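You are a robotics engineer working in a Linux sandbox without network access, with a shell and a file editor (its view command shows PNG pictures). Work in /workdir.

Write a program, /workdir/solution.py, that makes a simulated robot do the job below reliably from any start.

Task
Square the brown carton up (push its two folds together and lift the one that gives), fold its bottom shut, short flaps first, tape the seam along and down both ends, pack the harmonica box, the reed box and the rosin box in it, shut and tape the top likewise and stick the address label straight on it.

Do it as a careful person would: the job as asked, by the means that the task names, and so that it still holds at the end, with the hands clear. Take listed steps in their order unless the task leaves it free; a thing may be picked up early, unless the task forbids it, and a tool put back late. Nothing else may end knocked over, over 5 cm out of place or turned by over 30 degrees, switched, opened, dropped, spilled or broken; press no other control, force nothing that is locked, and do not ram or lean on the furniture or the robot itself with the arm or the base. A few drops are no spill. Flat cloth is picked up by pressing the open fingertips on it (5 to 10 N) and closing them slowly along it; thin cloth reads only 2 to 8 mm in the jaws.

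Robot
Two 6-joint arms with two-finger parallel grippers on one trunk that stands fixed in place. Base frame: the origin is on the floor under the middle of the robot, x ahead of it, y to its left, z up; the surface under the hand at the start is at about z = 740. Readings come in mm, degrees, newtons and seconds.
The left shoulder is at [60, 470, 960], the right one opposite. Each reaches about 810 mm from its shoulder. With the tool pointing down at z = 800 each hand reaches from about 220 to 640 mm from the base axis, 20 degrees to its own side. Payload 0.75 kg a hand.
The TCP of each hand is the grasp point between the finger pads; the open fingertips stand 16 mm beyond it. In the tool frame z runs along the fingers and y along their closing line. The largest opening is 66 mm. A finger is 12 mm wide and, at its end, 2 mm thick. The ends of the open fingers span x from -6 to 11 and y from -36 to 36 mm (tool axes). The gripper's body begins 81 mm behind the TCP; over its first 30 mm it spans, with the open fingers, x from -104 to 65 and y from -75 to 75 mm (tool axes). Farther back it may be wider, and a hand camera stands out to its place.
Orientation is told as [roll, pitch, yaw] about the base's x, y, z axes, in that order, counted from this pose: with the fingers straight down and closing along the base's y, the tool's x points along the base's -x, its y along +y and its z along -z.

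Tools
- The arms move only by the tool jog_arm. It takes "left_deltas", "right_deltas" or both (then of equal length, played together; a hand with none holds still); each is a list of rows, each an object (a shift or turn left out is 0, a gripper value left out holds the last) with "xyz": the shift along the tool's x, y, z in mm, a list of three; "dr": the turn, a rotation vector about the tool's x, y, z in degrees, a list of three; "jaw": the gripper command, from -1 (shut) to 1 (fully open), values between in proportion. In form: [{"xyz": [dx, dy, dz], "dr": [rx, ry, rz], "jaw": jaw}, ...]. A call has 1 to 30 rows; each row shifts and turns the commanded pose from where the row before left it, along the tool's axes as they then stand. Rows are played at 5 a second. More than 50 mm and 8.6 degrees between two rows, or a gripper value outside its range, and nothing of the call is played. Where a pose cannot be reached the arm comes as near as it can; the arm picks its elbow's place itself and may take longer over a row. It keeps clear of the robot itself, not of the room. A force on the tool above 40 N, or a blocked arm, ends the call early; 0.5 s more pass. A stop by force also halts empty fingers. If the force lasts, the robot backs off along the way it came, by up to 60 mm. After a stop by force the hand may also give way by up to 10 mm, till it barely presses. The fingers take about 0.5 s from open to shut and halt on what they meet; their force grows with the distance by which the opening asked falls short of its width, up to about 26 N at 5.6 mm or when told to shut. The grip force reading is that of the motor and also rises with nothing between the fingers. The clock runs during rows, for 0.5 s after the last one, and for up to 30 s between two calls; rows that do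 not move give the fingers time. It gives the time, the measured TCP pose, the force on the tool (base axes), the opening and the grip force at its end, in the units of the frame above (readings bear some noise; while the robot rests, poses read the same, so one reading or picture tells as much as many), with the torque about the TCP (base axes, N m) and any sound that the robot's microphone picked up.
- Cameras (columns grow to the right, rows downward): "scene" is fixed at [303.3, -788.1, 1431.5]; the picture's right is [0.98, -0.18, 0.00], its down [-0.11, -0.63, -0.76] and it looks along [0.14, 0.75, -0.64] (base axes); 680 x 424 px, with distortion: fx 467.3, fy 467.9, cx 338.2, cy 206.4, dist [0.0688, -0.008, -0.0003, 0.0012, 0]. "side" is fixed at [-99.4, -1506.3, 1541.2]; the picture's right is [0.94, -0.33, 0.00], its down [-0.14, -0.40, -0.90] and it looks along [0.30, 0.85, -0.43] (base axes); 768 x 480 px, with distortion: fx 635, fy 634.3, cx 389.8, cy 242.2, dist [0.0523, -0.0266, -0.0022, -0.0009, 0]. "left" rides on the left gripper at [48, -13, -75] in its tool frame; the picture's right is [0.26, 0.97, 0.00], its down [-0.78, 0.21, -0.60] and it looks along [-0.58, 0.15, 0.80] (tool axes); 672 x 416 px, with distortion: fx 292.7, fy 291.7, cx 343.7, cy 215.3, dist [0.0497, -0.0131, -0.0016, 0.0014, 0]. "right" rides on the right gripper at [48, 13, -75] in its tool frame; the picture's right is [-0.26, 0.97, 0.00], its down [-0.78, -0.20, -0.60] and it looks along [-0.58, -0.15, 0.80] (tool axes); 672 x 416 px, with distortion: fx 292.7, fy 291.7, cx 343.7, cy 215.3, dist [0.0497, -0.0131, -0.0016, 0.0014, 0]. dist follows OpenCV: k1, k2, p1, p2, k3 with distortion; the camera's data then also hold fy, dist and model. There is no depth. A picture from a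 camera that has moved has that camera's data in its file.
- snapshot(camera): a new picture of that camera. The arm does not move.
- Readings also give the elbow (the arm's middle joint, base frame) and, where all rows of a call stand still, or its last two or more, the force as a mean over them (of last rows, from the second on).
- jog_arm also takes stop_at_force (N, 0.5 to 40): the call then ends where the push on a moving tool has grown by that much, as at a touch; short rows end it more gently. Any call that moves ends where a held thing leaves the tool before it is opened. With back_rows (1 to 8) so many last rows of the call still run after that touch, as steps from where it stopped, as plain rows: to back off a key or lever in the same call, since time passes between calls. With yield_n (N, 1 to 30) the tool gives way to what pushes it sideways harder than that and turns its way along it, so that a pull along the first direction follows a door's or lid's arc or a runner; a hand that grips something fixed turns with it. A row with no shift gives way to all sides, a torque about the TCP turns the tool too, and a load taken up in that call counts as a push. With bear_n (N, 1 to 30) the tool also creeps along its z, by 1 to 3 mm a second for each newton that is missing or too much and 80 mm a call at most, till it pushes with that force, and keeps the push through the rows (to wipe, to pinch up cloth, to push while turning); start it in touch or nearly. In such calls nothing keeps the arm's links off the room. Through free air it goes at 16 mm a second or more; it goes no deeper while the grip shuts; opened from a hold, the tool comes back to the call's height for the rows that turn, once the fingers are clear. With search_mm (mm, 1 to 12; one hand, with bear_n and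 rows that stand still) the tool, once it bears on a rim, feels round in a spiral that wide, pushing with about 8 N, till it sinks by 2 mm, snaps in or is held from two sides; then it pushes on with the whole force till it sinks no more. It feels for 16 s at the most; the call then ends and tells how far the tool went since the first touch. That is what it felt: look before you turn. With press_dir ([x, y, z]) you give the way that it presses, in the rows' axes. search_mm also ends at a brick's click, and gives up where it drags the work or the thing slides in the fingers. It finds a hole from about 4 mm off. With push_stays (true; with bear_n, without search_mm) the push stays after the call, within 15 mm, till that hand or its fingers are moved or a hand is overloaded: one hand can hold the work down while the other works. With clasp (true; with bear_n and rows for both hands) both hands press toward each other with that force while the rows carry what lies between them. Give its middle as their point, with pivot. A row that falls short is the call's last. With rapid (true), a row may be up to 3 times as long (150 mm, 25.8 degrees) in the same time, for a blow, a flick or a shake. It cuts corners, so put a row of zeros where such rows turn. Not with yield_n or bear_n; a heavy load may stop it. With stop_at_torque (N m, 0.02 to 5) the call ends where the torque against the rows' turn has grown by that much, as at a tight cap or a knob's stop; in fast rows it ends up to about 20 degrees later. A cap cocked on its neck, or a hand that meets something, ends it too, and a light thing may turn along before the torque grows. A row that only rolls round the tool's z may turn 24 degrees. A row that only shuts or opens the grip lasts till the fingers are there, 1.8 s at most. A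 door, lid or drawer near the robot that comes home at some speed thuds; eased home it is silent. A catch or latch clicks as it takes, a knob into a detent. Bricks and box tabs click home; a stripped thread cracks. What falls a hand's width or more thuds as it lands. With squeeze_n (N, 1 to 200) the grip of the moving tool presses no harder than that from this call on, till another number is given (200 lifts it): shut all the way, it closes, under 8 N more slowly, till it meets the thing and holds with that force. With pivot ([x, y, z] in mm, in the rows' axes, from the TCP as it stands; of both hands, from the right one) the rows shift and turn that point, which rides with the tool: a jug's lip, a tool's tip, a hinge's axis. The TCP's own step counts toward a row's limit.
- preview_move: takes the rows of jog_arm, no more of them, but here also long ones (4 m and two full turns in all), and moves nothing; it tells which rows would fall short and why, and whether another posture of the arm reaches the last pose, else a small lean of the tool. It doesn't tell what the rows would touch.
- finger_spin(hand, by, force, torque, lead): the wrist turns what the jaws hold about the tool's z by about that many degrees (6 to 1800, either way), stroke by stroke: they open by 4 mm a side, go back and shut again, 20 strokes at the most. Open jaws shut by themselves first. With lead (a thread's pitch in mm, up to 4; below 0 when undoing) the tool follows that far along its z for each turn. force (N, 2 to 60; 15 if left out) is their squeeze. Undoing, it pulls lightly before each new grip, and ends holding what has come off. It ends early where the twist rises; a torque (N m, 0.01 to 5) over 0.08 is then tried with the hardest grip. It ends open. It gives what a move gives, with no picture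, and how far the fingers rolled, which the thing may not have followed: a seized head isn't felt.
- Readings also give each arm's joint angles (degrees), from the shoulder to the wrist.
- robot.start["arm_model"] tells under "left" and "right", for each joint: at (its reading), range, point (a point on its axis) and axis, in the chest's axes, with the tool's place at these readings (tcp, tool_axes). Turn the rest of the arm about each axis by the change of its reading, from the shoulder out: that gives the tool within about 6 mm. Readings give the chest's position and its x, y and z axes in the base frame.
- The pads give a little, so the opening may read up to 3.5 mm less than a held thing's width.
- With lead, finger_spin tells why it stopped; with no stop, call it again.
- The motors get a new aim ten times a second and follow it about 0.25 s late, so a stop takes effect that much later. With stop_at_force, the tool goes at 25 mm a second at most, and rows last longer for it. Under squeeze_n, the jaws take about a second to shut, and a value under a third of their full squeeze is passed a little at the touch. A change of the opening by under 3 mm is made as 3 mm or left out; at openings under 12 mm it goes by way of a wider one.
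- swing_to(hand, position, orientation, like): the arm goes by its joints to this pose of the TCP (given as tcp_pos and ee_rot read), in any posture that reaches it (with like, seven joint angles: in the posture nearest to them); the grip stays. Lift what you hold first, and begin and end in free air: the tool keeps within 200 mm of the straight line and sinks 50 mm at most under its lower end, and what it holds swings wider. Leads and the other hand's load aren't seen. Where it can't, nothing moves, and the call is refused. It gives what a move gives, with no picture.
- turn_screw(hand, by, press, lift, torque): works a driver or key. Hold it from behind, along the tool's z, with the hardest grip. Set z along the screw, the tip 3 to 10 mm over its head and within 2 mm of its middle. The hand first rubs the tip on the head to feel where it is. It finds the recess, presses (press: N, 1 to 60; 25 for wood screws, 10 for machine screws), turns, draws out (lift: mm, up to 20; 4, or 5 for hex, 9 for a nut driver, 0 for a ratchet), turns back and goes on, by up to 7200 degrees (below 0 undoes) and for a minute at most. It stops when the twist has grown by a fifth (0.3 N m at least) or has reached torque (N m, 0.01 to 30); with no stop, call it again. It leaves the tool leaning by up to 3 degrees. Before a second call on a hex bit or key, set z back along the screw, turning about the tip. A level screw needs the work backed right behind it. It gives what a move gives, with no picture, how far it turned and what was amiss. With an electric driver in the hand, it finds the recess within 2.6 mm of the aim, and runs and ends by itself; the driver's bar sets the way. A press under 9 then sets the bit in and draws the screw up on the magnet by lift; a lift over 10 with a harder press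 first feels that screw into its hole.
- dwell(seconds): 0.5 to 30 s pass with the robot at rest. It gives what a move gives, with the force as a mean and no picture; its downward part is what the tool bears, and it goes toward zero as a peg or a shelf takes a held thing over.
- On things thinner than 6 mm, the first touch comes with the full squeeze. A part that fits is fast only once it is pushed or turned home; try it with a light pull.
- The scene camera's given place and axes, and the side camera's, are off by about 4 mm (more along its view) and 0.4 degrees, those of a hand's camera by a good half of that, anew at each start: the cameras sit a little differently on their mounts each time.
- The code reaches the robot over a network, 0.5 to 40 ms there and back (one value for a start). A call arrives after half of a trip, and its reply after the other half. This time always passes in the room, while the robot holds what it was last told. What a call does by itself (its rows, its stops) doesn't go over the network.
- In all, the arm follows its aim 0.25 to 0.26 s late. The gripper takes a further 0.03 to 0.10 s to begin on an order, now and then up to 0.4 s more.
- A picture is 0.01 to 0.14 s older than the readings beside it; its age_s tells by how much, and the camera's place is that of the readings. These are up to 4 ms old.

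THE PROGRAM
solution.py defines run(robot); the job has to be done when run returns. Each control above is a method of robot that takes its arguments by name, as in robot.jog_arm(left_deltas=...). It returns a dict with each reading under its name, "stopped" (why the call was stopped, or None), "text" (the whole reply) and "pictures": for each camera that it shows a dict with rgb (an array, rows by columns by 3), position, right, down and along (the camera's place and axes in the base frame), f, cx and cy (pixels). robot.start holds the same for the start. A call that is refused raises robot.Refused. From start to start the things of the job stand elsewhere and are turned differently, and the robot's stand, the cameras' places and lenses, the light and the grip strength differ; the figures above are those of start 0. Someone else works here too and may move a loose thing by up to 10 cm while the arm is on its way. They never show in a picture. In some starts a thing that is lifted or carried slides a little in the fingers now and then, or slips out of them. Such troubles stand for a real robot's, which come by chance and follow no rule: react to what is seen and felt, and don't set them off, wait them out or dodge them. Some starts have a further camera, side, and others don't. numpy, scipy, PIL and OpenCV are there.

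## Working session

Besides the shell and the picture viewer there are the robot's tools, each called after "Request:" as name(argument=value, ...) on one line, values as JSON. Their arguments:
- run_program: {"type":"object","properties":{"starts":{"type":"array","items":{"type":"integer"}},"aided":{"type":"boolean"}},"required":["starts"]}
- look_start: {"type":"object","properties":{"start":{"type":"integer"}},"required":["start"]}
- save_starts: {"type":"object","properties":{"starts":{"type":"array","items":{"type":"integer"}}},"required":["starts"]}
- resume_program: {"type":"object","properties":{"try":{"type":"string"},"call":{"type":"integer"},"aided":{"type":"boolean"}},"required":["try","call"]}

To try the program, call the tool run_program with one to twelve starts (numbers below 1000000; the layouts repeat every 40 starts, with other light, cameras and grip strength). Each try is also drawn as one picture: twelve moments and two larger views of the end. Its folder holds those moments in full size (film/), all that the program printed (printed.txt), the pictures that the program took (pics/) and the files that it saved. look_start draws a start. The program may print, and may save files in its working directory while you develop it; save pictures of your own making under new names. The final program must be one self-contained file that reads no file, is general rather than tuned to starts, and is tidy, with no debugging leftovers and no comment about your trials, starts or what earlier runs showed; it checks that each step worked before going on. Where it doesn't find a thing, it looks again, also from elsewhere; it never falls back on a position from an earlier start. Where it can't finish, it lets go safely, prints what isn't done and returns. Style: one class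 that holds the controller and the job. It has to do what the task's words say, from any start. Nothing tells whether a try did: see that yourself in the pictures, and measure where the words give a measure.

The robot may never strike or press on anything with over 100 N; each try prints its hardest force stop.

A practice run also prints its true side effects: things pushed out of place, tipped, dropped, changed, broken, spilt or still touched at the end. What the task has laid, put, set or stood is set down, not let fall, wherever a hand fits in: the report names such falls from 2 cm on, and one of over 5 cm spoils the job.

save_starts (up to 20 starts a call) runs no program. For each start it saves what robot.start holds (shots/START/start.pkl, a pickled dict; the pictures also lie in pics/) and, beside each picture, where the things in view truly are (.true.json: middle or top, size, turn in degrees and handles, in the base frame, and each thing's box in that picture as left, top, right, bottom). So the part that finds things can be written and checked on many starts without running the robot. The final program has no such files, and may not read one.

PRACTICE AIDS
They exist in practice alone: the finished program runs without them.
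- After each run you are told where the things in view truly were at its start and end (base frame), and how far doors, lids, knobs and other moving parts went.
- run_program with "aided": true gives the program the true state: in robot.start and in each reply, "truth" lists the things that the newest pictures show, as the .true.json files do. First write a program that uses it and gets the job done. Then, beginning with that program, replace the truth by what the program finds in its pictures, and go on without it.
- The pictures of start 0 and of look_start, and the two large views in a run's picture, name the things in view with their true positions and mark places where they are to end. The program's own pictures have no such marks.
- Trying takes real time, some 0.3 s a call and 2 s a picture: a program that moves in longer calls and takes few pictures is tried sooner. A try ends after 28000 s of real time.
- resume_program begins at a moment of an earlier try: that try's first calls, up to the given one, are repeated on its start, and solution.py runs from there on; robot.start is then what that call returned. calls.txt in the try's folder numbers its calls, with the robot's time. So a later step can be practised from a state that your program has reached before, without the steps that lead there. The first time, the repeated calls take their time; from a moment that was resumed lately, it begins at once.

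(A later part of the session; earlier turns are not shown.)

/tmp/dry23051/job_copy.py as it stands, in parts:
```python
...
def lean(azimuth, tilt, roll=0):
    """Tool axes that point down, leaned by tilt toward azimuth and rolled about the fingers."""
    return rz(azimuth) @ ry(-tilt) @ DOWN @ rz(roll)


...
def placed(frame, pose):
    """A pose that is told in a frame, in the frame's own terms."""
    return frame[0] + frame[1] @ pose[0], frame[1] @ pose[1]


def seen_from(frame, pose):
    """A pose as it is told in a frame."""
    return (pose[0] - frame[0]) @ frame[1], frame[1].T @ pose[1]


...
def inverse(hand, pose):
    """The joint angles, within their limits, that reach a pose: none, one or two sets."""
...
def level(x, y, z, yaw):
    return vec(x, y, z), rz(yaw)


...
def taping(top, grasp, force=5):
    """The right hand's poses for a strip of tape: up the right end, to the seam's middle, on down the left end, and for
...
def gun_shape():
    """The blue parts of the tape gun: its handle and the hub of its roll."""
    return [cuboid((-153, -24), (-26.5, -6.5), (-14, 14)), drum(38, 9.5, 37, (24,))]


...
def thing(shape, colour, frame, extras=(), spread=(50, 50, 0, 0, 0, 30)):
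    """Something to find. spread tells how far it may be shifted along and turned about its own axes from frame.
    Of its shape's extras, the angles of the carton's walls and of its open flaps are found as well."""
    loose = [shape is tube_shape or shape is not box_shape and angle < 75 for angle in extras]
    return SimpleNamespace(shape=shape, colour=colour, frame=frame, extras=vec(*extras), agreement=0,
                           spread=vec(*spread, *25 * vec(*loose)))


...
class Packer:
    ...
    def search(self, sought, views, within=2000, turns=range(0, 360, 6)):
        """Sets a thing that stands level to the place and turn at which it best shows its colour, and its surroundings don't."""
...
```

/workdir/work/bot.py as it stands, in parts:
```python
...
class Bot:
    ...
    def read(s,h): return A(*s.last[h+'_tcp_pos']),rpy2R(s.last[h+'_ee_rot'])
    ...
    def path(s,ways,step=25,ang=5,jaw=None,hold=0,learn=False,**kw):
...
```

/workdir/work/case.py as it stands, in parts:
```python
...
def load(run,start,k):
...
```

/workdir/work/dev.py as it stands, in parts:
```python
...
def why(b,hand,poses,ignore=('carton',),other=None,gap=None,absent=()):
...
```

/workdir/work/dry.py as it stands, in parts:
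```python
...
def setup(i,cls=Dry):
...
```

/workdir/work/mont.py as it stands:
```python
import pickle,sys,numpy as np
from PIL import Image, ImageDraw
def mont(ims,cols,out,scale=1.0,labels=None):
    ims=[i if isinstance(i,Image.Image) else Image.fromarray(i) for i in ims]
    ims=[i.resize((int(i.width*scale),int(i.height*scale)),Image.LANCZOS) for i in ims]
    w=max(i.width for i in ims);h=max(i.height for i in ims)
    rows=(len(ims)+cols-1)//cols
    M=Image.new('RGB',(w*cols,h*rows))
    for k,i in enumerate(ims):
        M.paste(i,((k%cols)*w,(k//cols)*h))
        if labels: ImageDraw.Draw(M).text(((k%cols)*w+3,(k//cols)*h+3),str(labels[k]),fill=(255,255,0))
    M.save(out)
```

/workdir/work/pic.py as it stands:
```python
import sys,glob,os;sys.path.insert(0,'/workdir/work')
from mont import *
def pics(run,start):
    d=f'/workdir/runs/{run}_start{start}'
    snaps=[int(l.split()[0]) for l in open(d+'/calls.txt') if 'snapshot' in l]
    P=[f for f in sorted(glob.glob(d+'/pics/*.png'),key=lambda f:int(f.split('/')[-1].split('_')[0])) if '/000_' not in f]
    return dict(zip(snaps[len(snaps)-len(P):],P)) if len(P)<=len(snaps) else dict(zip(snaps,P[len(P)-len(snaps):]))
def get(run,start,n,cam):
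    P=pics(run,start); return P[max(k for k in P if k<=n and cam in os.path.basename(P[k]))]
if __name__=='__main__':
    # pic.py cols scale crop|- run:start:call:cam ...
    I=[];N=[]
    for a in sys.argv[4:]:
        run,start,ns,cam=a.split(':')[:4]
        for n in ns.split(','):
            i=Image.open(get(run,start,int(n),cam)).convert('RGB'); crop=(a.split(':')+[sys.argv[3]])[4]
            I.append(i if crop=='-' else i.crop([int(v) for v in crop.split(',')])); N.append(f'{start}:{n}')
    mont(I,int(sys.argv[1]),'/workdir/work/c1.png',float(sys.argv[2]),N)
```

View /workdir/work/c1.png

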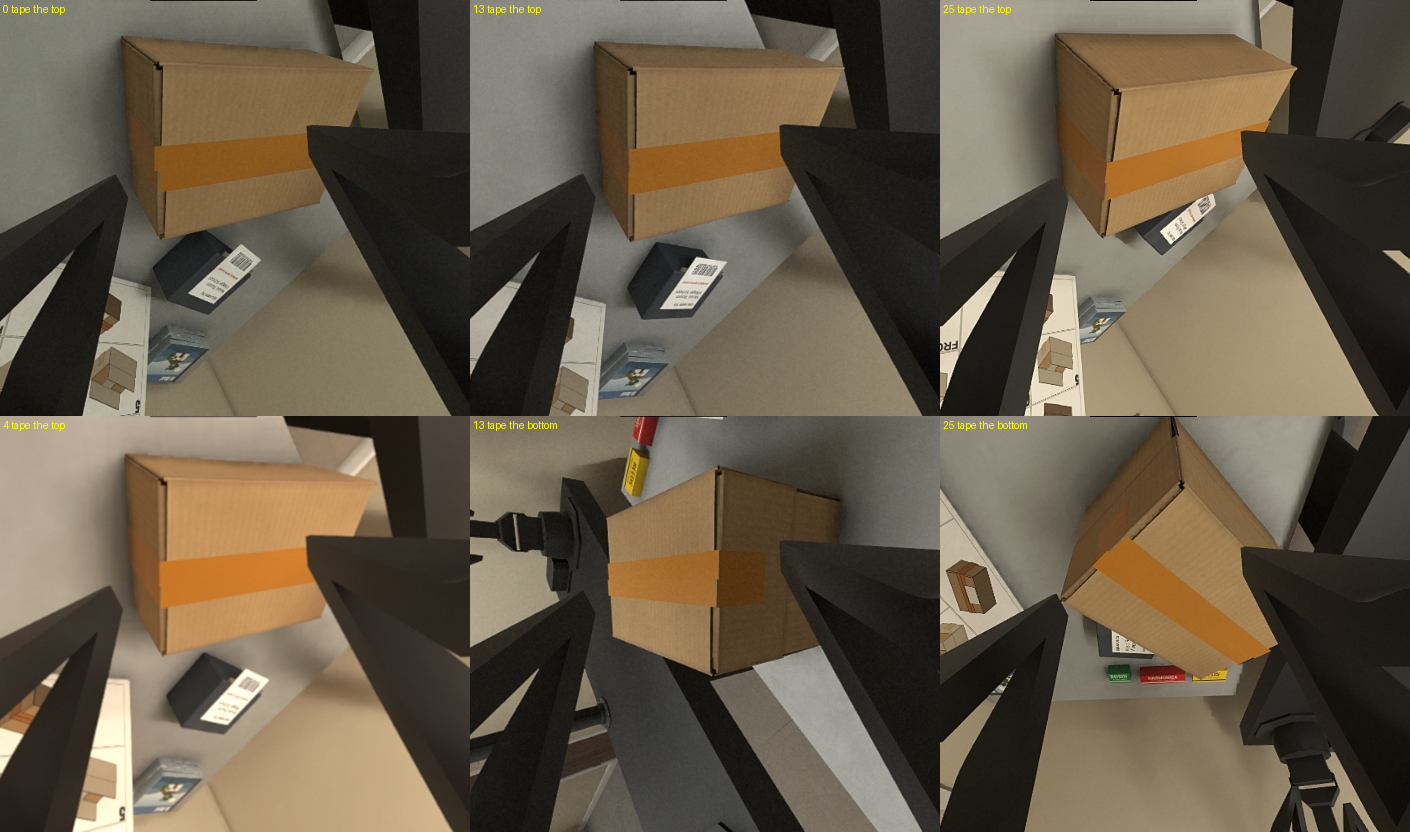

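```bash
cd /workdir/work; cat > /tmp/t1.py <<'EOF'
import sys; sys.path.insert(0,'/workdir/work')
from dry import *
b=setup(1)
for z in (928.5,842.5):
  for xy,yaw in (((380,-120),-48),((372,-135),-50),((400,-110),-45),((370,-130),-56)):
    top=level(*xy,z,yaw)
    for tilt in (37,45,50,55):
        g=(vec(-38,-16.5,-3),lean(0,tilt,180))
        P=[p for s in taping(top,g) for p in s]
        Q=[min(inverse(RIGHT,p),key=lambda q:-q[4]) if inverse(RIGHT,p) else None for p in P]
        print(z,xy,yaw,tilt,why(b,RIGHT,P,ignore=tuple(b.room)))
        if xy==(380,-120) and tilt in(45,55): print(np.array([q if q is not None else np.zeros(6) for q in Q])[[0,3,6,8,9,10,11,12,13,14,15,16,17,18]].T.round().astype(int))
EOF
python3 /tmp/t1.py | cut -c1-170
```

```text
928.5 (380, -120) -48 37 ['q4 -73..38 q5 26..82 q6 -51..54 q3>63 q2<39 self 202 first 81', 'jump']
928.5 (380, -120) -48 45 ['q4 -68..23 q5 36..91 q6 -36..46 q3>50 q2<44 self 210 first 81', 'jump']
[[ 19  26  35  53  79  86  92  94  93  93  90  83  86  86]
 [  1  -2  -4  -3  12  22  34  41  43  45  30  17  21  23]
 [ 99  95  95  95  78  67  55  51  51  56  69  81  73  52]
 [ 24  18  -3 -20 -44 -52 -60 -65 -68 -68 -59 -49 -46 -42]
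 [ 39  45  44  48  68  78  86  90  91  89  78  64  67  81]
 [-37 -25 -10  14  36  35  31  29  28  33  42  46  46  33]]
928.5 (380, -120) -48 50 ['q4 -66..17 q5 43..97 q6 -31..41 q3>39 q2<48 self 213 first 81', 'jump']
928.5 (380, -120) -48 55 ['q4 -66..13 q5 50..105 q6 -26..38 q3>20 q2<57 self 208 first 81', 'jump']
[[ 21  27  36  53  78  85  91  93  92  92  89  82  84  84]
 [  5   3   1   3  18  30  44  56  58  55  37  22  26  35]
 [ 90  85  85  84  66  51  32  20  21  34  54  69  60  26]
 [ 13  11  -5 -16 -37 -46 -56 -64 -67 -64 -52 -40 -37 -37]
 [ 52  59  59  63  80  91 101 105 106 102  90  76  79  99]
 [-27 -19  -8  11  29  28  21  15  14  23  34  38  38  23]]
928.5 (372, -135) -50 37 ['q4 -72..38 q5 25..84 q6 -51..57 q3>64 q2<38 self 198 first 81', 'jump']
928.5 (372, -135) -50 45 ['q4 -68..23 q5 35..93 q6 -36..48 q3>51 q2<44 self 205 first 81', 'jump']
928.5 (372, -135) -50 50 ['q4 -66..17 q5 42..99 q6 -30..44 q3>41 q2<48 self 210 first 81', 'jump']
928.5 (372, -135) -50 55 ['q4 -66..13 q5 49..106 q6 -26..40 q3>25 q2<55 self 213 first 81', 'jump']
928.5 (400, -110) -45 37 ['q4 -74..39 q5 29..78 q6 -53..51 q3>65 q2<37 self 210 first 77', 'jump']
928.5 (400, -110) -45 45 ['q4 -69..25 q5 39..86 q6 -39..42 q3>53 q2<42 self 218 first 77', 'jump']
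928.5 (400, -110) -45 50 ['q4 -66..19 q5 46..92 q6 -34..38 q3>43 q2<45 self 219 first 78', 'jump']
928.5 (400, -110) -45 55 ['q4 -65..14 q5 53..99 q6 -29..34 q3>29 q2<51 self 213 first 78', 'jump']
928.5 (370, -130) -56 37 ['q4 -71..27 q5 21..90 q6 -36..57 q3>45 q2<48 self 193 first 81', 'jump']
928.5 (370, -130) -56 45 unreach [(12, 606), (13, 606)]
928.5 (370, -130) -56 50 unreach [(11, 611), (12, 622), (13, 623), (14, 614), (18, 608)]
928.5 (370, -130) -56 55 unreach [(11, 627), (12, 638), (13, 639), (14, 630), (18, 623)]
842.5 (380, -120) -48 37 ['q4 -75..67 q5 15..79 q6 -82..71 q3>71 q2<46 self 191 first 81', 'jump']
842.5 (380, -120) -48 45 ['q4 -68..36 q5 22..86 q6 -51..59 q3>59 q2<50 self 191 first 81', 'jump']
[[ 19  26  35  53  79  86  92  94  93  93  90  83  86  86]
 [  7   2  -2  -1  14  24  36  45  48  51  35  22  24  21]
 [110 108 109 109  92  80  68  61  60  62  77  91  84  72]
 [ 37  25  -4 -28 -50 -56 -61 -66 -68 -69 -62 -56 -52 -46]
 [ 25  29  28  33  57  69  79  85  87  85  72  55  58  68]
 [-52 -34  -9  25  49  49  45  42  40  44  54  60  59  46]]
842.5 (380, -120) -48 50 ['q4 -65..25 q5 28..91 q6 -40..53 q3>51 q2<54 self 184 first 81', 'jump']
842.5 (380, -120) -48 55 ['q4 -63..17 q5 35..98 q6 -32..48 q3>41 q2<58 self 177 first 81', 'jump']
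[[ 21  27  36  53  78  85  91  93  92  92  89  82  84  84]
 [  9   5   2   3  18  29  42  53  56  58  40  25  28  27]
 [102  99 100  99  82  69  53  43  41  44  65  81  74  59]
 [ 18  13  -7 -19 -40 -47 -54 -60 -63 -63 -53 -44 -40 -37]
 [ 37  43  43  47  68  79  90  96  98  96  81  64  67  80]
 [-33 -23  -6  17  40  40  36  33  30  35  45  48  48  38]]
842.5 (372, -135) -50 37 ['q4 -74..69 q5 14..81 q6 -85..73 q3>71 q2<46 self 183 first 81', 'jump']
842.5 (372, -135) -50 45 ['q4 -67..37 q5 20..88 q6 -52..61 q3>61 q2<50 self 193 first 81', 'jump']
842.5 (372, -135) -50 50 ['q4 -64..25 q5 27..93 q6 -40..55 q3>53 q2<53 self 189 first 81', 'jump']
842.5 (372, -135) -50 55 ['q4 -62..17 q5 33..99 q6 -32..50 q3>43 q2<57 self 184 first 81', 'jump']
842.5 (400, -110) -45 37 ['q4 -77..63 q5 17..75 q6 -79..69 q3>74 q2<44 self 198 first 69', 'jump']
842.5 (400, -110) -45 45 ['q4 -70..36 q5 25..82 q6 -53..56 q3>64 q2<48 self 198 first 70', 'jump']
842.5 (400, -110) -45 50 ['q4 -66..26 q5 31..87 q6 -43..50 q3>56 q2<51 self 190 first 69', 'jump']
842.5 (400, -110) -45 55 ['q4 -63..18 q5 37..93 q6 -35..45 q3>47 q2<55 self 183 first 68', 'jump']
842.5 (370, -130) -56 37 ['q4 -72..68 q5 7..86 q6 -79..71 q3>54 q2<54 self 174 first 81', 'jump']
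842.5 (370, -130) -56 45 ['q4 -67..27 q5 17..95 q6 -37..61 q3>38 q2<61 self 174 first 81', 'jump']
842.5 (370, -130) -56 50 unreach [(13, 606)]
842.5 (370, -130) -56 55 unreach [(12, 618), (13, 621), (14, 618)]
```

```bash
cd /workdir; work/sec 058 16 "tape the bottom|recover" 260 | sed -n '9,28p' | sed 's/L p\[[^R]*R p/R p/; s/| .* (.blue/ (blue/' | cut -c1-200; echo; work/sec 058 26 "s26|s27" 260 | tail -12 | sed 's/L p\[[^R]*R p/R p/; s/| .* (.blue/ (blue/'| cut -c1-250
```

```text
 case24/3 gun (550,-608,7) err [-1.7 3.4 0.6] a0.73 tilt 0 
lifted #319 R p[ 510 -627 875] e[-2 -1 -1] F[ 0 1 -10] g21.8  (blue ', [548, -609, 878], 7, 6)
 taping score 13.724880979608098
 case25 in_hand gun shift [ 1.7 3.5 -2.7] turn [-0.6 9.6 1.5] fit [ 521. -268.6 1024. ] tilt 99.9 pitch 79.5 truth {'centre': [524, -273, 1023], 'yaw': 23, 'tilt': 97}
 case26/2 carton upturn (376,-114,-48) [90.3 90.1 90.3 90. ] err [ 4.3 2.3 -1.1] [-0. -0. -0. 0.] a0.65 tilt 90 
on #332 R p[ 490 -225 1059] e[ 7 -13 0] F[11 0 -1] g22.3  (blue ', [498, -249, 1022], -101, 86)
 roller [127.9 -1.5 -48. ] heard 0 set()
 NO RIP
 case27 in_hand gun shift [ 1.2 2.1 -1.2] turn [-1. 10.1 1.1] fit [ 513.2 -270.4 1026.8] tilt 90.8 pitch 88.4 truth {'centre': [518, -275, 1024], 'yaw': -124, 'tilt': 87}
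 case28/2 carton upturn (376,-114,-48) [90.3 90.1 90.3 90. ] err [ 4.4 2.4 -0.9] [-0. -0. -0. 0.] a0.64 tilt 90 
on #345 R p[ 489 -222 1059] e[ 7 -16 1] F[ 8 -3 -4] g22.5  (blue ', [497, -247, 1021], -100, 85)
 roller [123.9 -3.7 -47.1] heard 1 {'rip'}
half #348 R p[ 396 -116 1114] e[ 2 -5 7] F[-4 -6 -5] g21.8  (blue ', [397, -149, 1082], -121, 66)
 roller [11. -7.7 5.4] heard 4 {'rip', 'snap'}
 TROUBLE a pose is out of reach
== s12 #352 t=649 11:51 recover
 TROUBLE the gun has slipped from the right hand
== s13 #358 t=668 11:51 recover
 STOP #359 stopped in row 1 (right hand): the held thing left the tool; the commanded pose is now the measured one
 TROUBLE a move was stopped: stopped in row 1 (right hand): the held thing left the tool; the commanded pose is now the measured one

on #907 R p[ 494 -242 977] e[ 12 -16 1] F[12 -2 -4] g22  (blue ', [507, -256, 939], -38, 90)
 roller [135.1 -0.8 -48.5] heard 1 {'rip'}
half #910 R p[ 392 -131 1040] e[ 7 -1 15] F[-2 -4 3] g21.8  (blue ', [408, -147, 1005], -45, 90)
 roller [12. -0.2 13.2] heard 5 {'rip'}
second #920 R p[208 72 920] e[-9 5 5] F[-3 3 -1] g21.8  (blue ', [235, 42, 910], -47, 90)
 roller [-126.1 2.8 -46. ] heard 12 {'rip', 'snap'}
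 SOUND #921 heard: snap
 WHY right () ['q4 134..152 q5 9..16 q6 18..38 q3>127 q2<22 table 16 first 58', 'q4 -45..-27 q5 -16..-9 q6 -161..-141 q3>127 q2<22 table 16 first 58']
 TROUBLE there is no room or reach for the next move
== s27 #922 t=1741 12:18 recover
 WHY right () ['q4 134..152 q5 9..16 q6 18..38 q3>127 q2<22 table 16 first 58', 'q4 -45..-27 q5 -16..-9 q6 -161..-141 q3>127 q2<22 table 16 first 58']
 TROUBLE there is no room or reach for the next move
```

```bash
cd /workdir/work; sed -n '346,360p' ../runs/058_start16/calls.txt | cut -c1-120 | tr '\n' ';'; python3 pic.py 3 0.72 - 058:16:332,348,358,375:scene 058:16:375,385:right; cp c1.png c2.png; python3 case.py 058 16 25 1.0 200 2>&1 | tail -2
```

```text
346 627.9 s jog_arm;347 634.4 s jog_arm;348 634.4 s snapshot;349 637.9 s jog_arm;350 639.4 s jog_arm;351 645.6 s jog_arm;352 649.1 s jog_arm;353 650.3 s jog_arm;354 652.8 s jog_arm;355 654.1 s jog_arm;356 657.1 s jog_arm;357 663.7 s jog_arm;358 668.4 s jog_arm;359 669.2 s jog_arm;360 670.3 s jog_arm;(517,-268,-38) [] ('(524,-273,23)', ())
(521,-269,22) [] 0.6616541353383458
```

View /workdir/work/c2.png

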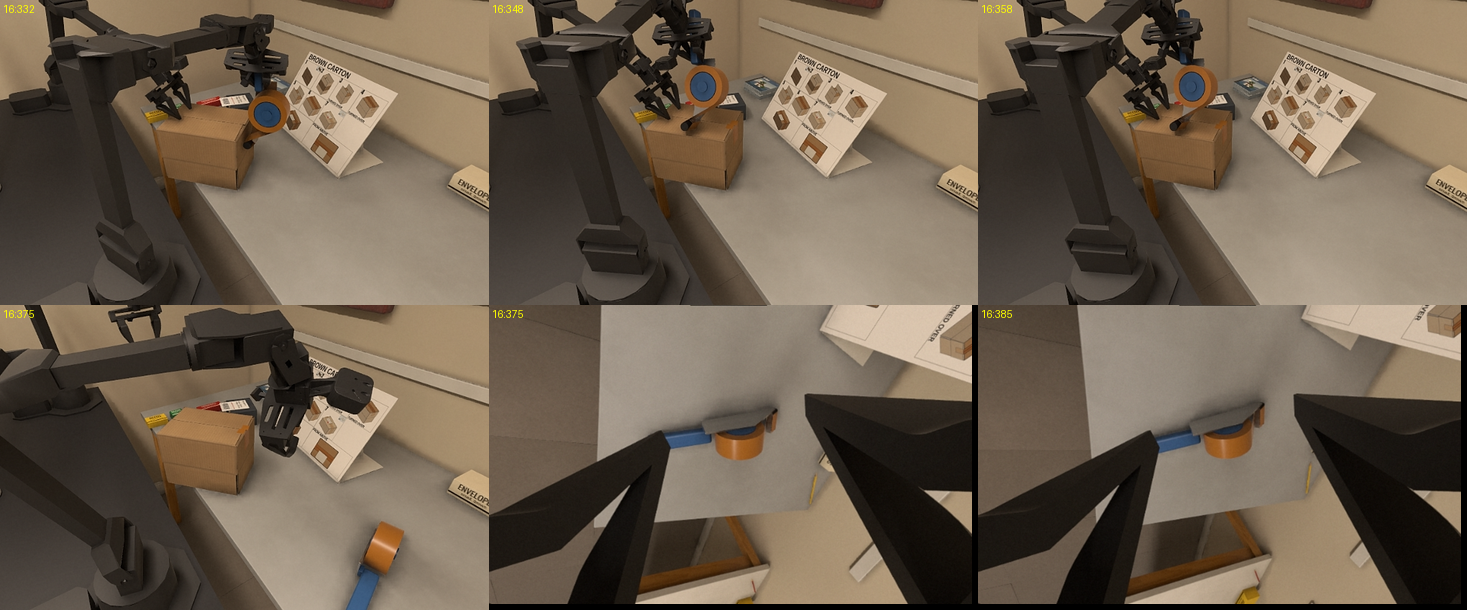

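```bash
cd /workdir; python3 - <<'EOF'
import re
for s in (0,2,4,5,8,11,12,13,16,25,26):
    out=[]
    L=open(f'runs/058_start{s}/log.txt').read().splitlines()
    for i,l in enumerate(L):
        if l.startswith('lifted') and 'blue' in L[i+1]: out.append('| L'+re.search(r', (-?\d+)\)\s*$',L[i+1]).group(1))
        if 'in_hand gun' in l: out.append('fit%.0f/%s'%(float(re.search(r'tilt ([\d.]+)',l).group(1)),re.search(r"'tilt': (\d+)",l).group(1)))
        if re.match(r'(on|half|second|down) #',l) and 'blue' in L[i+1]: out.append(l[0]+re.search(r', (-?\d+)\)\s*$',L[i+1]).group(1))
    print(s,' '.join(out))
EOF
```

```text
0 | L7 fit99/98 o89 h89 s89 d2 | L8 fit100/98 o88 h89 s89 d2 | L7 fit100/98 o88 h88 s88 d1
2 | L7 fit100/98 o88 h88 s89 d0 | L8 fit103/101 o88 h88 s88 d1 | L0 fit93/91 o88 h89 s88 d2
4 | L2 fit92/91 o89 h90 s91 d2 | L4 fit92/93 o91 h92 s91 d2
5 | L6 fit100/98 o88 h88 d2 | L6 fit100/97 o88 h88 d2 | L6 fit99/97 o88 h88 d2 | L7 fit100/98 o88 h88 d1
8 | L8 fit98/97 o88 h89 d2 | L7 fit98/96 o88 h88 d2 | L8 fit99/97 o88 h88 d2 | L7 fit99/97 o88 h88 d3
11 | L4 fit94/95 o90 h91 s89 d2 | L3 fit94/94 o90 h90 s89 d1 | L3 fit94/94 o90 h90 s89 d1 | L8 fit98/97 o90 h90 d2
12 | L6 fit100/98 o88 h90 d2 | L5 fit99/96 o87 h87 d3 | L7 fit102/99 o88 h87 d1
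13 | L4 fit94/94 o90 h90 s90 d2 | L8 fit100/98 o87 h88 s87 d1
16 | L6 fit100/97 o86 fit91/87 o85 h66
25 | L6 fit97/97 o90 h90 s90 d2 | L5 fit98/98 o89 h90 s89 d2 | L5 d1
26 | L1 fit90/90 o91 h91 s91 d1 | L0 fit89/90 o91 h91 s90 d2 | L1 fit89/90 o91 h91 s90 d0 | L0 fit90/90 o91 h91 s90 d0 | L1 fit90/90 o90 h90 s90
```

View /workdir/work/c1.png

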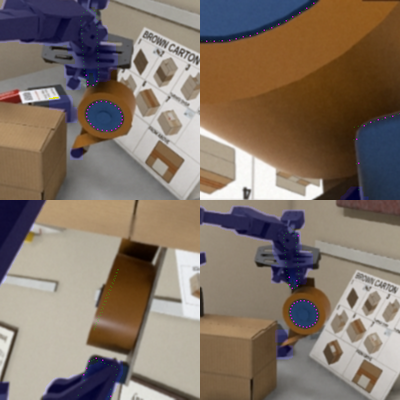

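```bash
cd /workdir/work; cat > inhand.py <<'EOF'
from case import *
import re
cases=[]
for s in (0,2,4,5,8,11,12,13,16,25,26):
    for l in open(f'/workdir/runs/058_start{s}/log.txt'):
        m=re.search(r'case(\d+) in_hand gun',l)
        if m: cases.append((s,int(m.group(1))))
D=[(s,k,*load('058',s,k)) for s,k in cases]
pickle.dump(0,open('/tmp/x','wb'))
def test(name,spread,cams=None,origin=(0,0,0),reaches=(14,10,7,4,3,3)):
    E=[];Z=[]
    for s,k,b,V,G,c in D:
        o=vec(*origin); shape=lambda:[x-o for x in gun_shape()]
        g=thing(shape,'blue',placed(G[0].frame,(o,np.eye(3))),(),spread); b.fit([g],[v for v in V if not cams or v.camera in cams],reaches)
        f=placed(g.frame,(-o,np.eye(3))); t=c['truth']['blue tape gun']
        e=np.degrees(np.arccos(f[1][2,2]))-t['tilt']; E.append(e); Z.append(seen_from(f,(vec(*t['centre']),f[1]))[0])
    E=np.array(E); print(name,'mean %.1f sd %.1f'%(E.mean(),E.std()),E.round().astype(int),'pos',np.mean(Z,0),np.std(Z,0))
if __name__=='__main__':
    test('as is',(5,1,5,1,6,1))
    test('pad',(2,1,2,1,6,1),origin=(-33,-16.5,-8))
    test('pad tight',(.5,.5,.5,.3,6,1),origin=(-33,-16.5,-8))
    test('right only',(2,1,2,1,6,1),('right',),origin=(-33,-16.5,-8))
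    test('no right',(2,1,2,1,6,1),('left','scene','side'),origin=(-33,-16.5,-8))
    test('fixed',(.5,.5,.5,.3,6,1),('scene','side'),origin=(-33,-16.5,-8))
EOF
time python3 inhand.py
```

```text
as is mean 1.3 sd 1.3 [ 1  2  2  2  2  2  1 -1  2  3  2  2  1  2  2  2 -1  0  0  1  2  3  3  0  2  3  4  0  0 -1 -1 -1  0  0] pos [-0.3  1.4 -0.1] [1.3 3.  2.1]
pad mean 1.2 sd 1.1 [ 1  1  1  2  2  2  2  0  2  3  2  2  0  2  1  1  0  0  0  1  2  3  3  0  2  3  3  1  0  0 -1 -1  0  0] pos [-0.5  1.3  0.1] [1.  2.9 2.1]
pad tight mean 0.9 sd 1.4 [ 1  1  1  1  2  2  5 -1 -1  0  0 -2  1  1  1  1  0  0  0  0  3  3  3  1  1  2  2  0  0  0  1 -1  0  1] pos [-0.1  1.4 -0.4] [1.2 2.8 2.6]
right only mean 1.1 sd 1.2 [ 0  0  1  2  1  0  3  2  1 -1  0  1  1  3  1  2 -2 -1 -1  0  2  3  2  1  0  1  2  2  0  2  2  1  2  2] pos [-0.9  1.1  0.4] [1.  3.  2.2]
no right mean 2.7 sd 2.9 [ 3  3  3  2  3  3  4  2 10 13  6 -4  4  4  4  4  1  0  0  1  2  1  2  3  3  4  5  3  2  0  0  0  1  1] pos [-0.1  2.5  1.6] [2.1 2.6 3.7]
fixed mean 3.4 sd 3.8 [ 2  2  1  2  2  3  5  0 14 14 16  4  4  4  4  3  1  1  1  1  3  2  3  3  3  4  7  3  2  1  2  0  1  1] pos [-0.2  2.6  1.8] [2.2 3.  4.1]
real	0m14.359s
user	0m13.432s
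sys	0m0.929s
```

```bash
cd /workdir; for s in 0 2 4 13 25 26; do echo "-- $s inside: $(grep -h ' inside' runs/058_start$s/log.txt | awk '{printf "%s ",$NF}')"; grep -h "in_hand label\|pinch \[\|LABEL\|label on top\|BAD" runs/058_start$s/log.txt | sed 's/  */ /g; s/\[ /[/g; s/.centre.://; s/ tilt.*truth/ T/' | cut -c1-150 | grep -v "90.3 90.* err .*-\(9\|1[0-9]\)\. "; done; grep -h "^== " runs/058_start0/log.txt | awk '{$1="";$2="";$3="";$5="";printf "%s;",$0}' | sed 's/  */ /g'
```

```text
-- 0 inside: 4375 4600 2975 
 case53/3 harmonica box (452,307,-180) err [-7.6 0.5 0.1] a0.67 tilt 0 BAD
 case54/3 harmonica box (452,307,-180) err [-8.5 0.4 0.3] a0.70 tilt 0 BAD
 case55/3 rosin box (567,278,-180) err [-7.5 -0. 0.6] a0.78 tilt 0 BAD
 case57/2 carton uprigh (335,-27,-87) [1.4 -0.1 -0.9 0.3] err [-5. -0.6 0. ] [1. -8. 0. -10.] a0.81 tilt 90 BAD
 case58/4 carton uprigh (334,-25,-87) [0.2 89. -0.9 91.1] err [-4.6 -0.6 -0.2] [0. -78. 0. -1.] a0.83 tilt 90 BAD
 case59/2 carton uprigh (334,-25,-87) [0.2 89. -0.9 91.1] err [-4.9 -1.2 -0.2] [1. -83. -0. -1.] a0.90 tilt 90 BAD
 case78 in_hand label shift [-0.1 3.1 -10.3] turn [0.6 10.4 -0.5] fit [346.6 -168.8 929.6] T { [350.0, -171.0, 929.0], 'yaw': -136.0, 'tilt': 43}
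 pinch [-47. -3.4 0.6 90. ]
 case80/4 label on top (360,-178,-46) err [-5. 0.7 0.1] a0.95 tilt 0 
 LABEL [-2.2 -44.3 3. ] 0.3669629387696382
-- 2 inside: 4500 4750 2950 
 case42/2 carton uprigh (335,-31,-84) [1.4 0. -0.8 -0. ] err [-1.4 4.8 -0.4] [0. -8. 0. -11.] a0.85 tilt 90 BAD
 case70 in_hand label shift [-1.6 -3.3 -4.2] turn [0.4 3.1 -5.4] fit [392.3 -134.3 927.2] T { [394.0, -133.0, 922.0], 'yaw': -152.0, 'tilt': 43}
 pinch [-44.7 -0.8 -9.6 -90. ]
 case72/4 label on top (403,-143,-57) err [-2.6 1.2 0. ] a0.95 tilt 0 
 LABEL [-0.2 43.9 3. ] 0.34551937816318573
-- 4 inside: 4925 4700 2775 
 case61 in_hand label shift [-3.5 2. -11.2] turn [0.4 10.5 1.5] fit [351.4 -165.3 930. ] T { [353.0, -164.0, 930.0], 'yaw': -137.0, 'tilt': 43}
 pinch [-43.9 -0.9 -1.4 90. ]
 case63/4 label on top (352,-176,-49) err [-2.1 -2. -0.5] a0.84 tilt 0 
 LABEL [-6. -51.9 3. ] -0.717454040484037
-- 13 inside: 4775 4600 3000 
 case40/2 carton uprigh (327,-25,-87) [0.7 0. -0. -0. ] err [1.2 -0.9 0.7] [2. -5. 4. -11.] a0.75 tilt 90 BAD
 case59 in_hand label shift [-3.2 0.5 -6. ] turn [-1.5 5.3 -1.8] fit [390.1 -144. 929.5] T { [389.0, -141.0, 925.0], 'yaw': -140.0, 'tilt': 44}
 pinch [-43.2 -2. 1.7 -90. ]
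 case61/4 label on top (395,-152,-47) err [0.9 -0.2 -0.6] a0.95 tilt 0 
 LABEL [-1.4 41.5 3. ] 1.732961700925568
-- 25 inside: 4725 4875 2975 
 case25/2 carton upturn (374,-111,-47) [89. 90.9 40.2 90. ] err [5. -4.6 -1. ] [-1. -1. 11. 0.] a0.66 tilt 90 BAD
 case37/3 reed box (301,294,0) err [7.6 -3.1 -0.9] a0.60 tilt 0 BAD
 case39/3 harmonica box (420,294,1) err [7.1 -3.6 -0.9] a0.67 tilt 0 BAD
 case40/3 rosin box (531,285,-179) err [7. -4.1 -0.4] a0.73 tilt 0 BAD
 case57/2 carton uprigh (384,-118,-47) [53.4 89.3 53.4 89.9] err [5.4 -2.3 0.2] [-0. 1. 15. 0.] a0.75 tilt 90 BAD
 case58/2 carton uprigh (392,-110,-43) [87.7 89.6 53.3 89.8] err [5.6 -1.4 0.2] [0. 0. 13. 0.] a0.81 tilt 90 BAD
 case65/3 label (453,75,-8) err [7.1 -0.7 -0.2] a0.89 tilt 0 BAD
 case66 in_hand label shift [-6. 0.8 -5.8] turn [0.2 4.8 -2.3] fit [353.1 -135.6 940.3] T { [347.0, -135.0, 938.0], 'yaw': -133.0, 'tilt': 42}
 pinch [-40.3 -2.4 2.4 -90. ]
 case68/4 label on top (360,-145,-40) err [5.5 -0.3 -0.8] a0.74 tilt 0 
 LABEL [-0.7 -46.3 3. ] 2.0661429578925037
-- 26 inside: 4725 4600 3000 
 case14/2 carton upturn (360,-128,-53) [0. 0. -1.3 -0. ] err [-0.3 1. 0.4] [-1. -10. 2. 1.] a0.87 tilt 90 BAD
 t=0 look the table over; t=107 put the reed box aside; t=155 put the harmonica box aside; t=182 put the rosin box aside; t=210 slide the flat carton clear; t=345 slide the flat carton clear; t=367 square the carton; t=532 stand the carton up; t=564 fold the short bottom flaps; t=633 fold the far bottom flap; t=671 fold the near bottom flap; t=705 tape the bottom; t=846 recover; t=854 tape the bottom; t=1004 turn the carton over; t=1091 pack the reed box; t=1140 pack the harmonica box; t=1186 pack the rosin box; t=1232 fold the short top flaps; t=1307 fold the short top flaps; t=1373 fold the far top flap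; t=1405 fold the near top flap; t=1445 move the carton for work on its top; t=1482 tape the top; t=1626 take the label; t=1671 lay the label on; t=1700 press the label down;
```

```bash
cd /workdir/work; python3 - <<'EOF'
import re,sys
sys.path.insert(0,'.')
from pic import *
I=[];N=[]
for s in (0,2,4,13,25):
    L=[l for l in open(f'/workdir/runs/058_start{s}/log.txt') if l.startswith('dabbed')]
    n=int(re.search(r'#(\d+)',L[-1]).group(1))
    I.append(Image.open(get('058',s,n,'left')).convert('RGB').crop((200,60,520,330))); N.append(f'{s}')
mont(I,5,'c1.png',1.0,N)
EOF
```

```text
(no output)
```

View /workdir/work/c1.png

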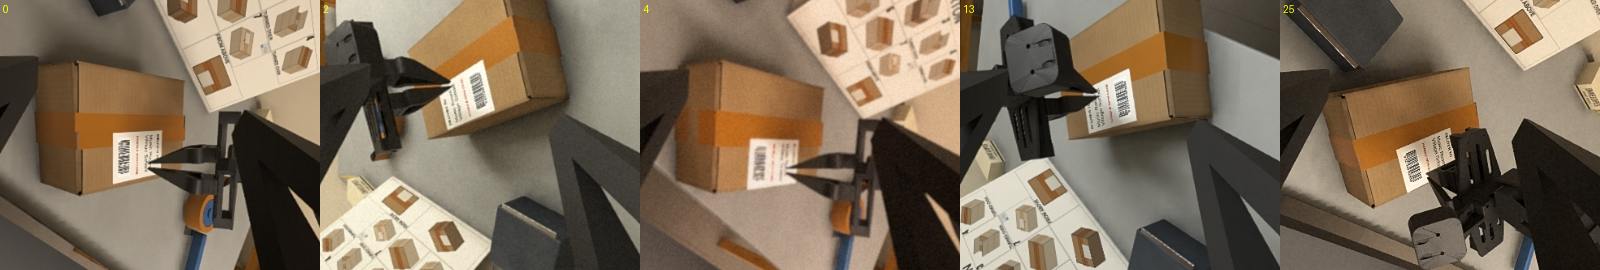

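```bash
cd /workdir; for s in 4 25; do work/sec 058 $s "lay the label" 330 | grep -v "^ case" | sed 's/ F\[[^]]*\]//g; s/ b.*(.addre/ (/; s/ [a-z]*=[0-9-]*//g' | cut -c1-200; done; cd work; python3 case.py 058 0 58 1.0 230
```

```text
== s23 #734 12:07 lay the label on
 pinch [-43.9 -0.9 -1.4 90. ]
over #750 L p[ 316 -137 951] e[ 0 1 -3] g0 R p[ 344 -285 1118] e[-2 0 -1] g65.7 | [460, -89, 792] -49 90 (', [350, -167, 911], -138, 43)
pressed #756 L p[ 314 -138 867] e[-2 0 1] g0 R p[ 385 -203 859] e[3 1 8] g0 | [460, -88, 792] -49 90
let go #762 L p[277 -80 934] e[ 1 1 -6] g9.9 R p[ 386 -203 906] e[ 1 -2 -3] g0 | [459, -90, 792] -49 90

== s26 #761 12:08 lay the label on
 pinch [-40.3 -2.4 2.4 -90. ]
over #776 L p[ 328 -107 950] e[2 1 1] g0 R p[ 364 -288 1091] e[ 0 -1 -1] g65.9 | [451, -47, 792] -43 90 (', [356, -137, 915], -130, 43)
pressed #782 L p[ 326 -108 863] e[0 0 1] g0 R p[ 391 -166 865] e[ 2 2 11] g0 | [451, -47, 792] -43 90
let go #788 L p[276 -59 937] e[ 1 3 -4] g9.9 R p[ 393 -166 911] e[ 1 0 -2] g0 | [451, -48, 792] -43 90
(330,-27,-87) [ 0. 90.  0. 90.] ('(334,-25,-87)', (0.2, 89.0, -0.9, 91.1))
(330,-26,-87) [ 0.8 90.  -0.8 90. ] 0.8213552361396304
```

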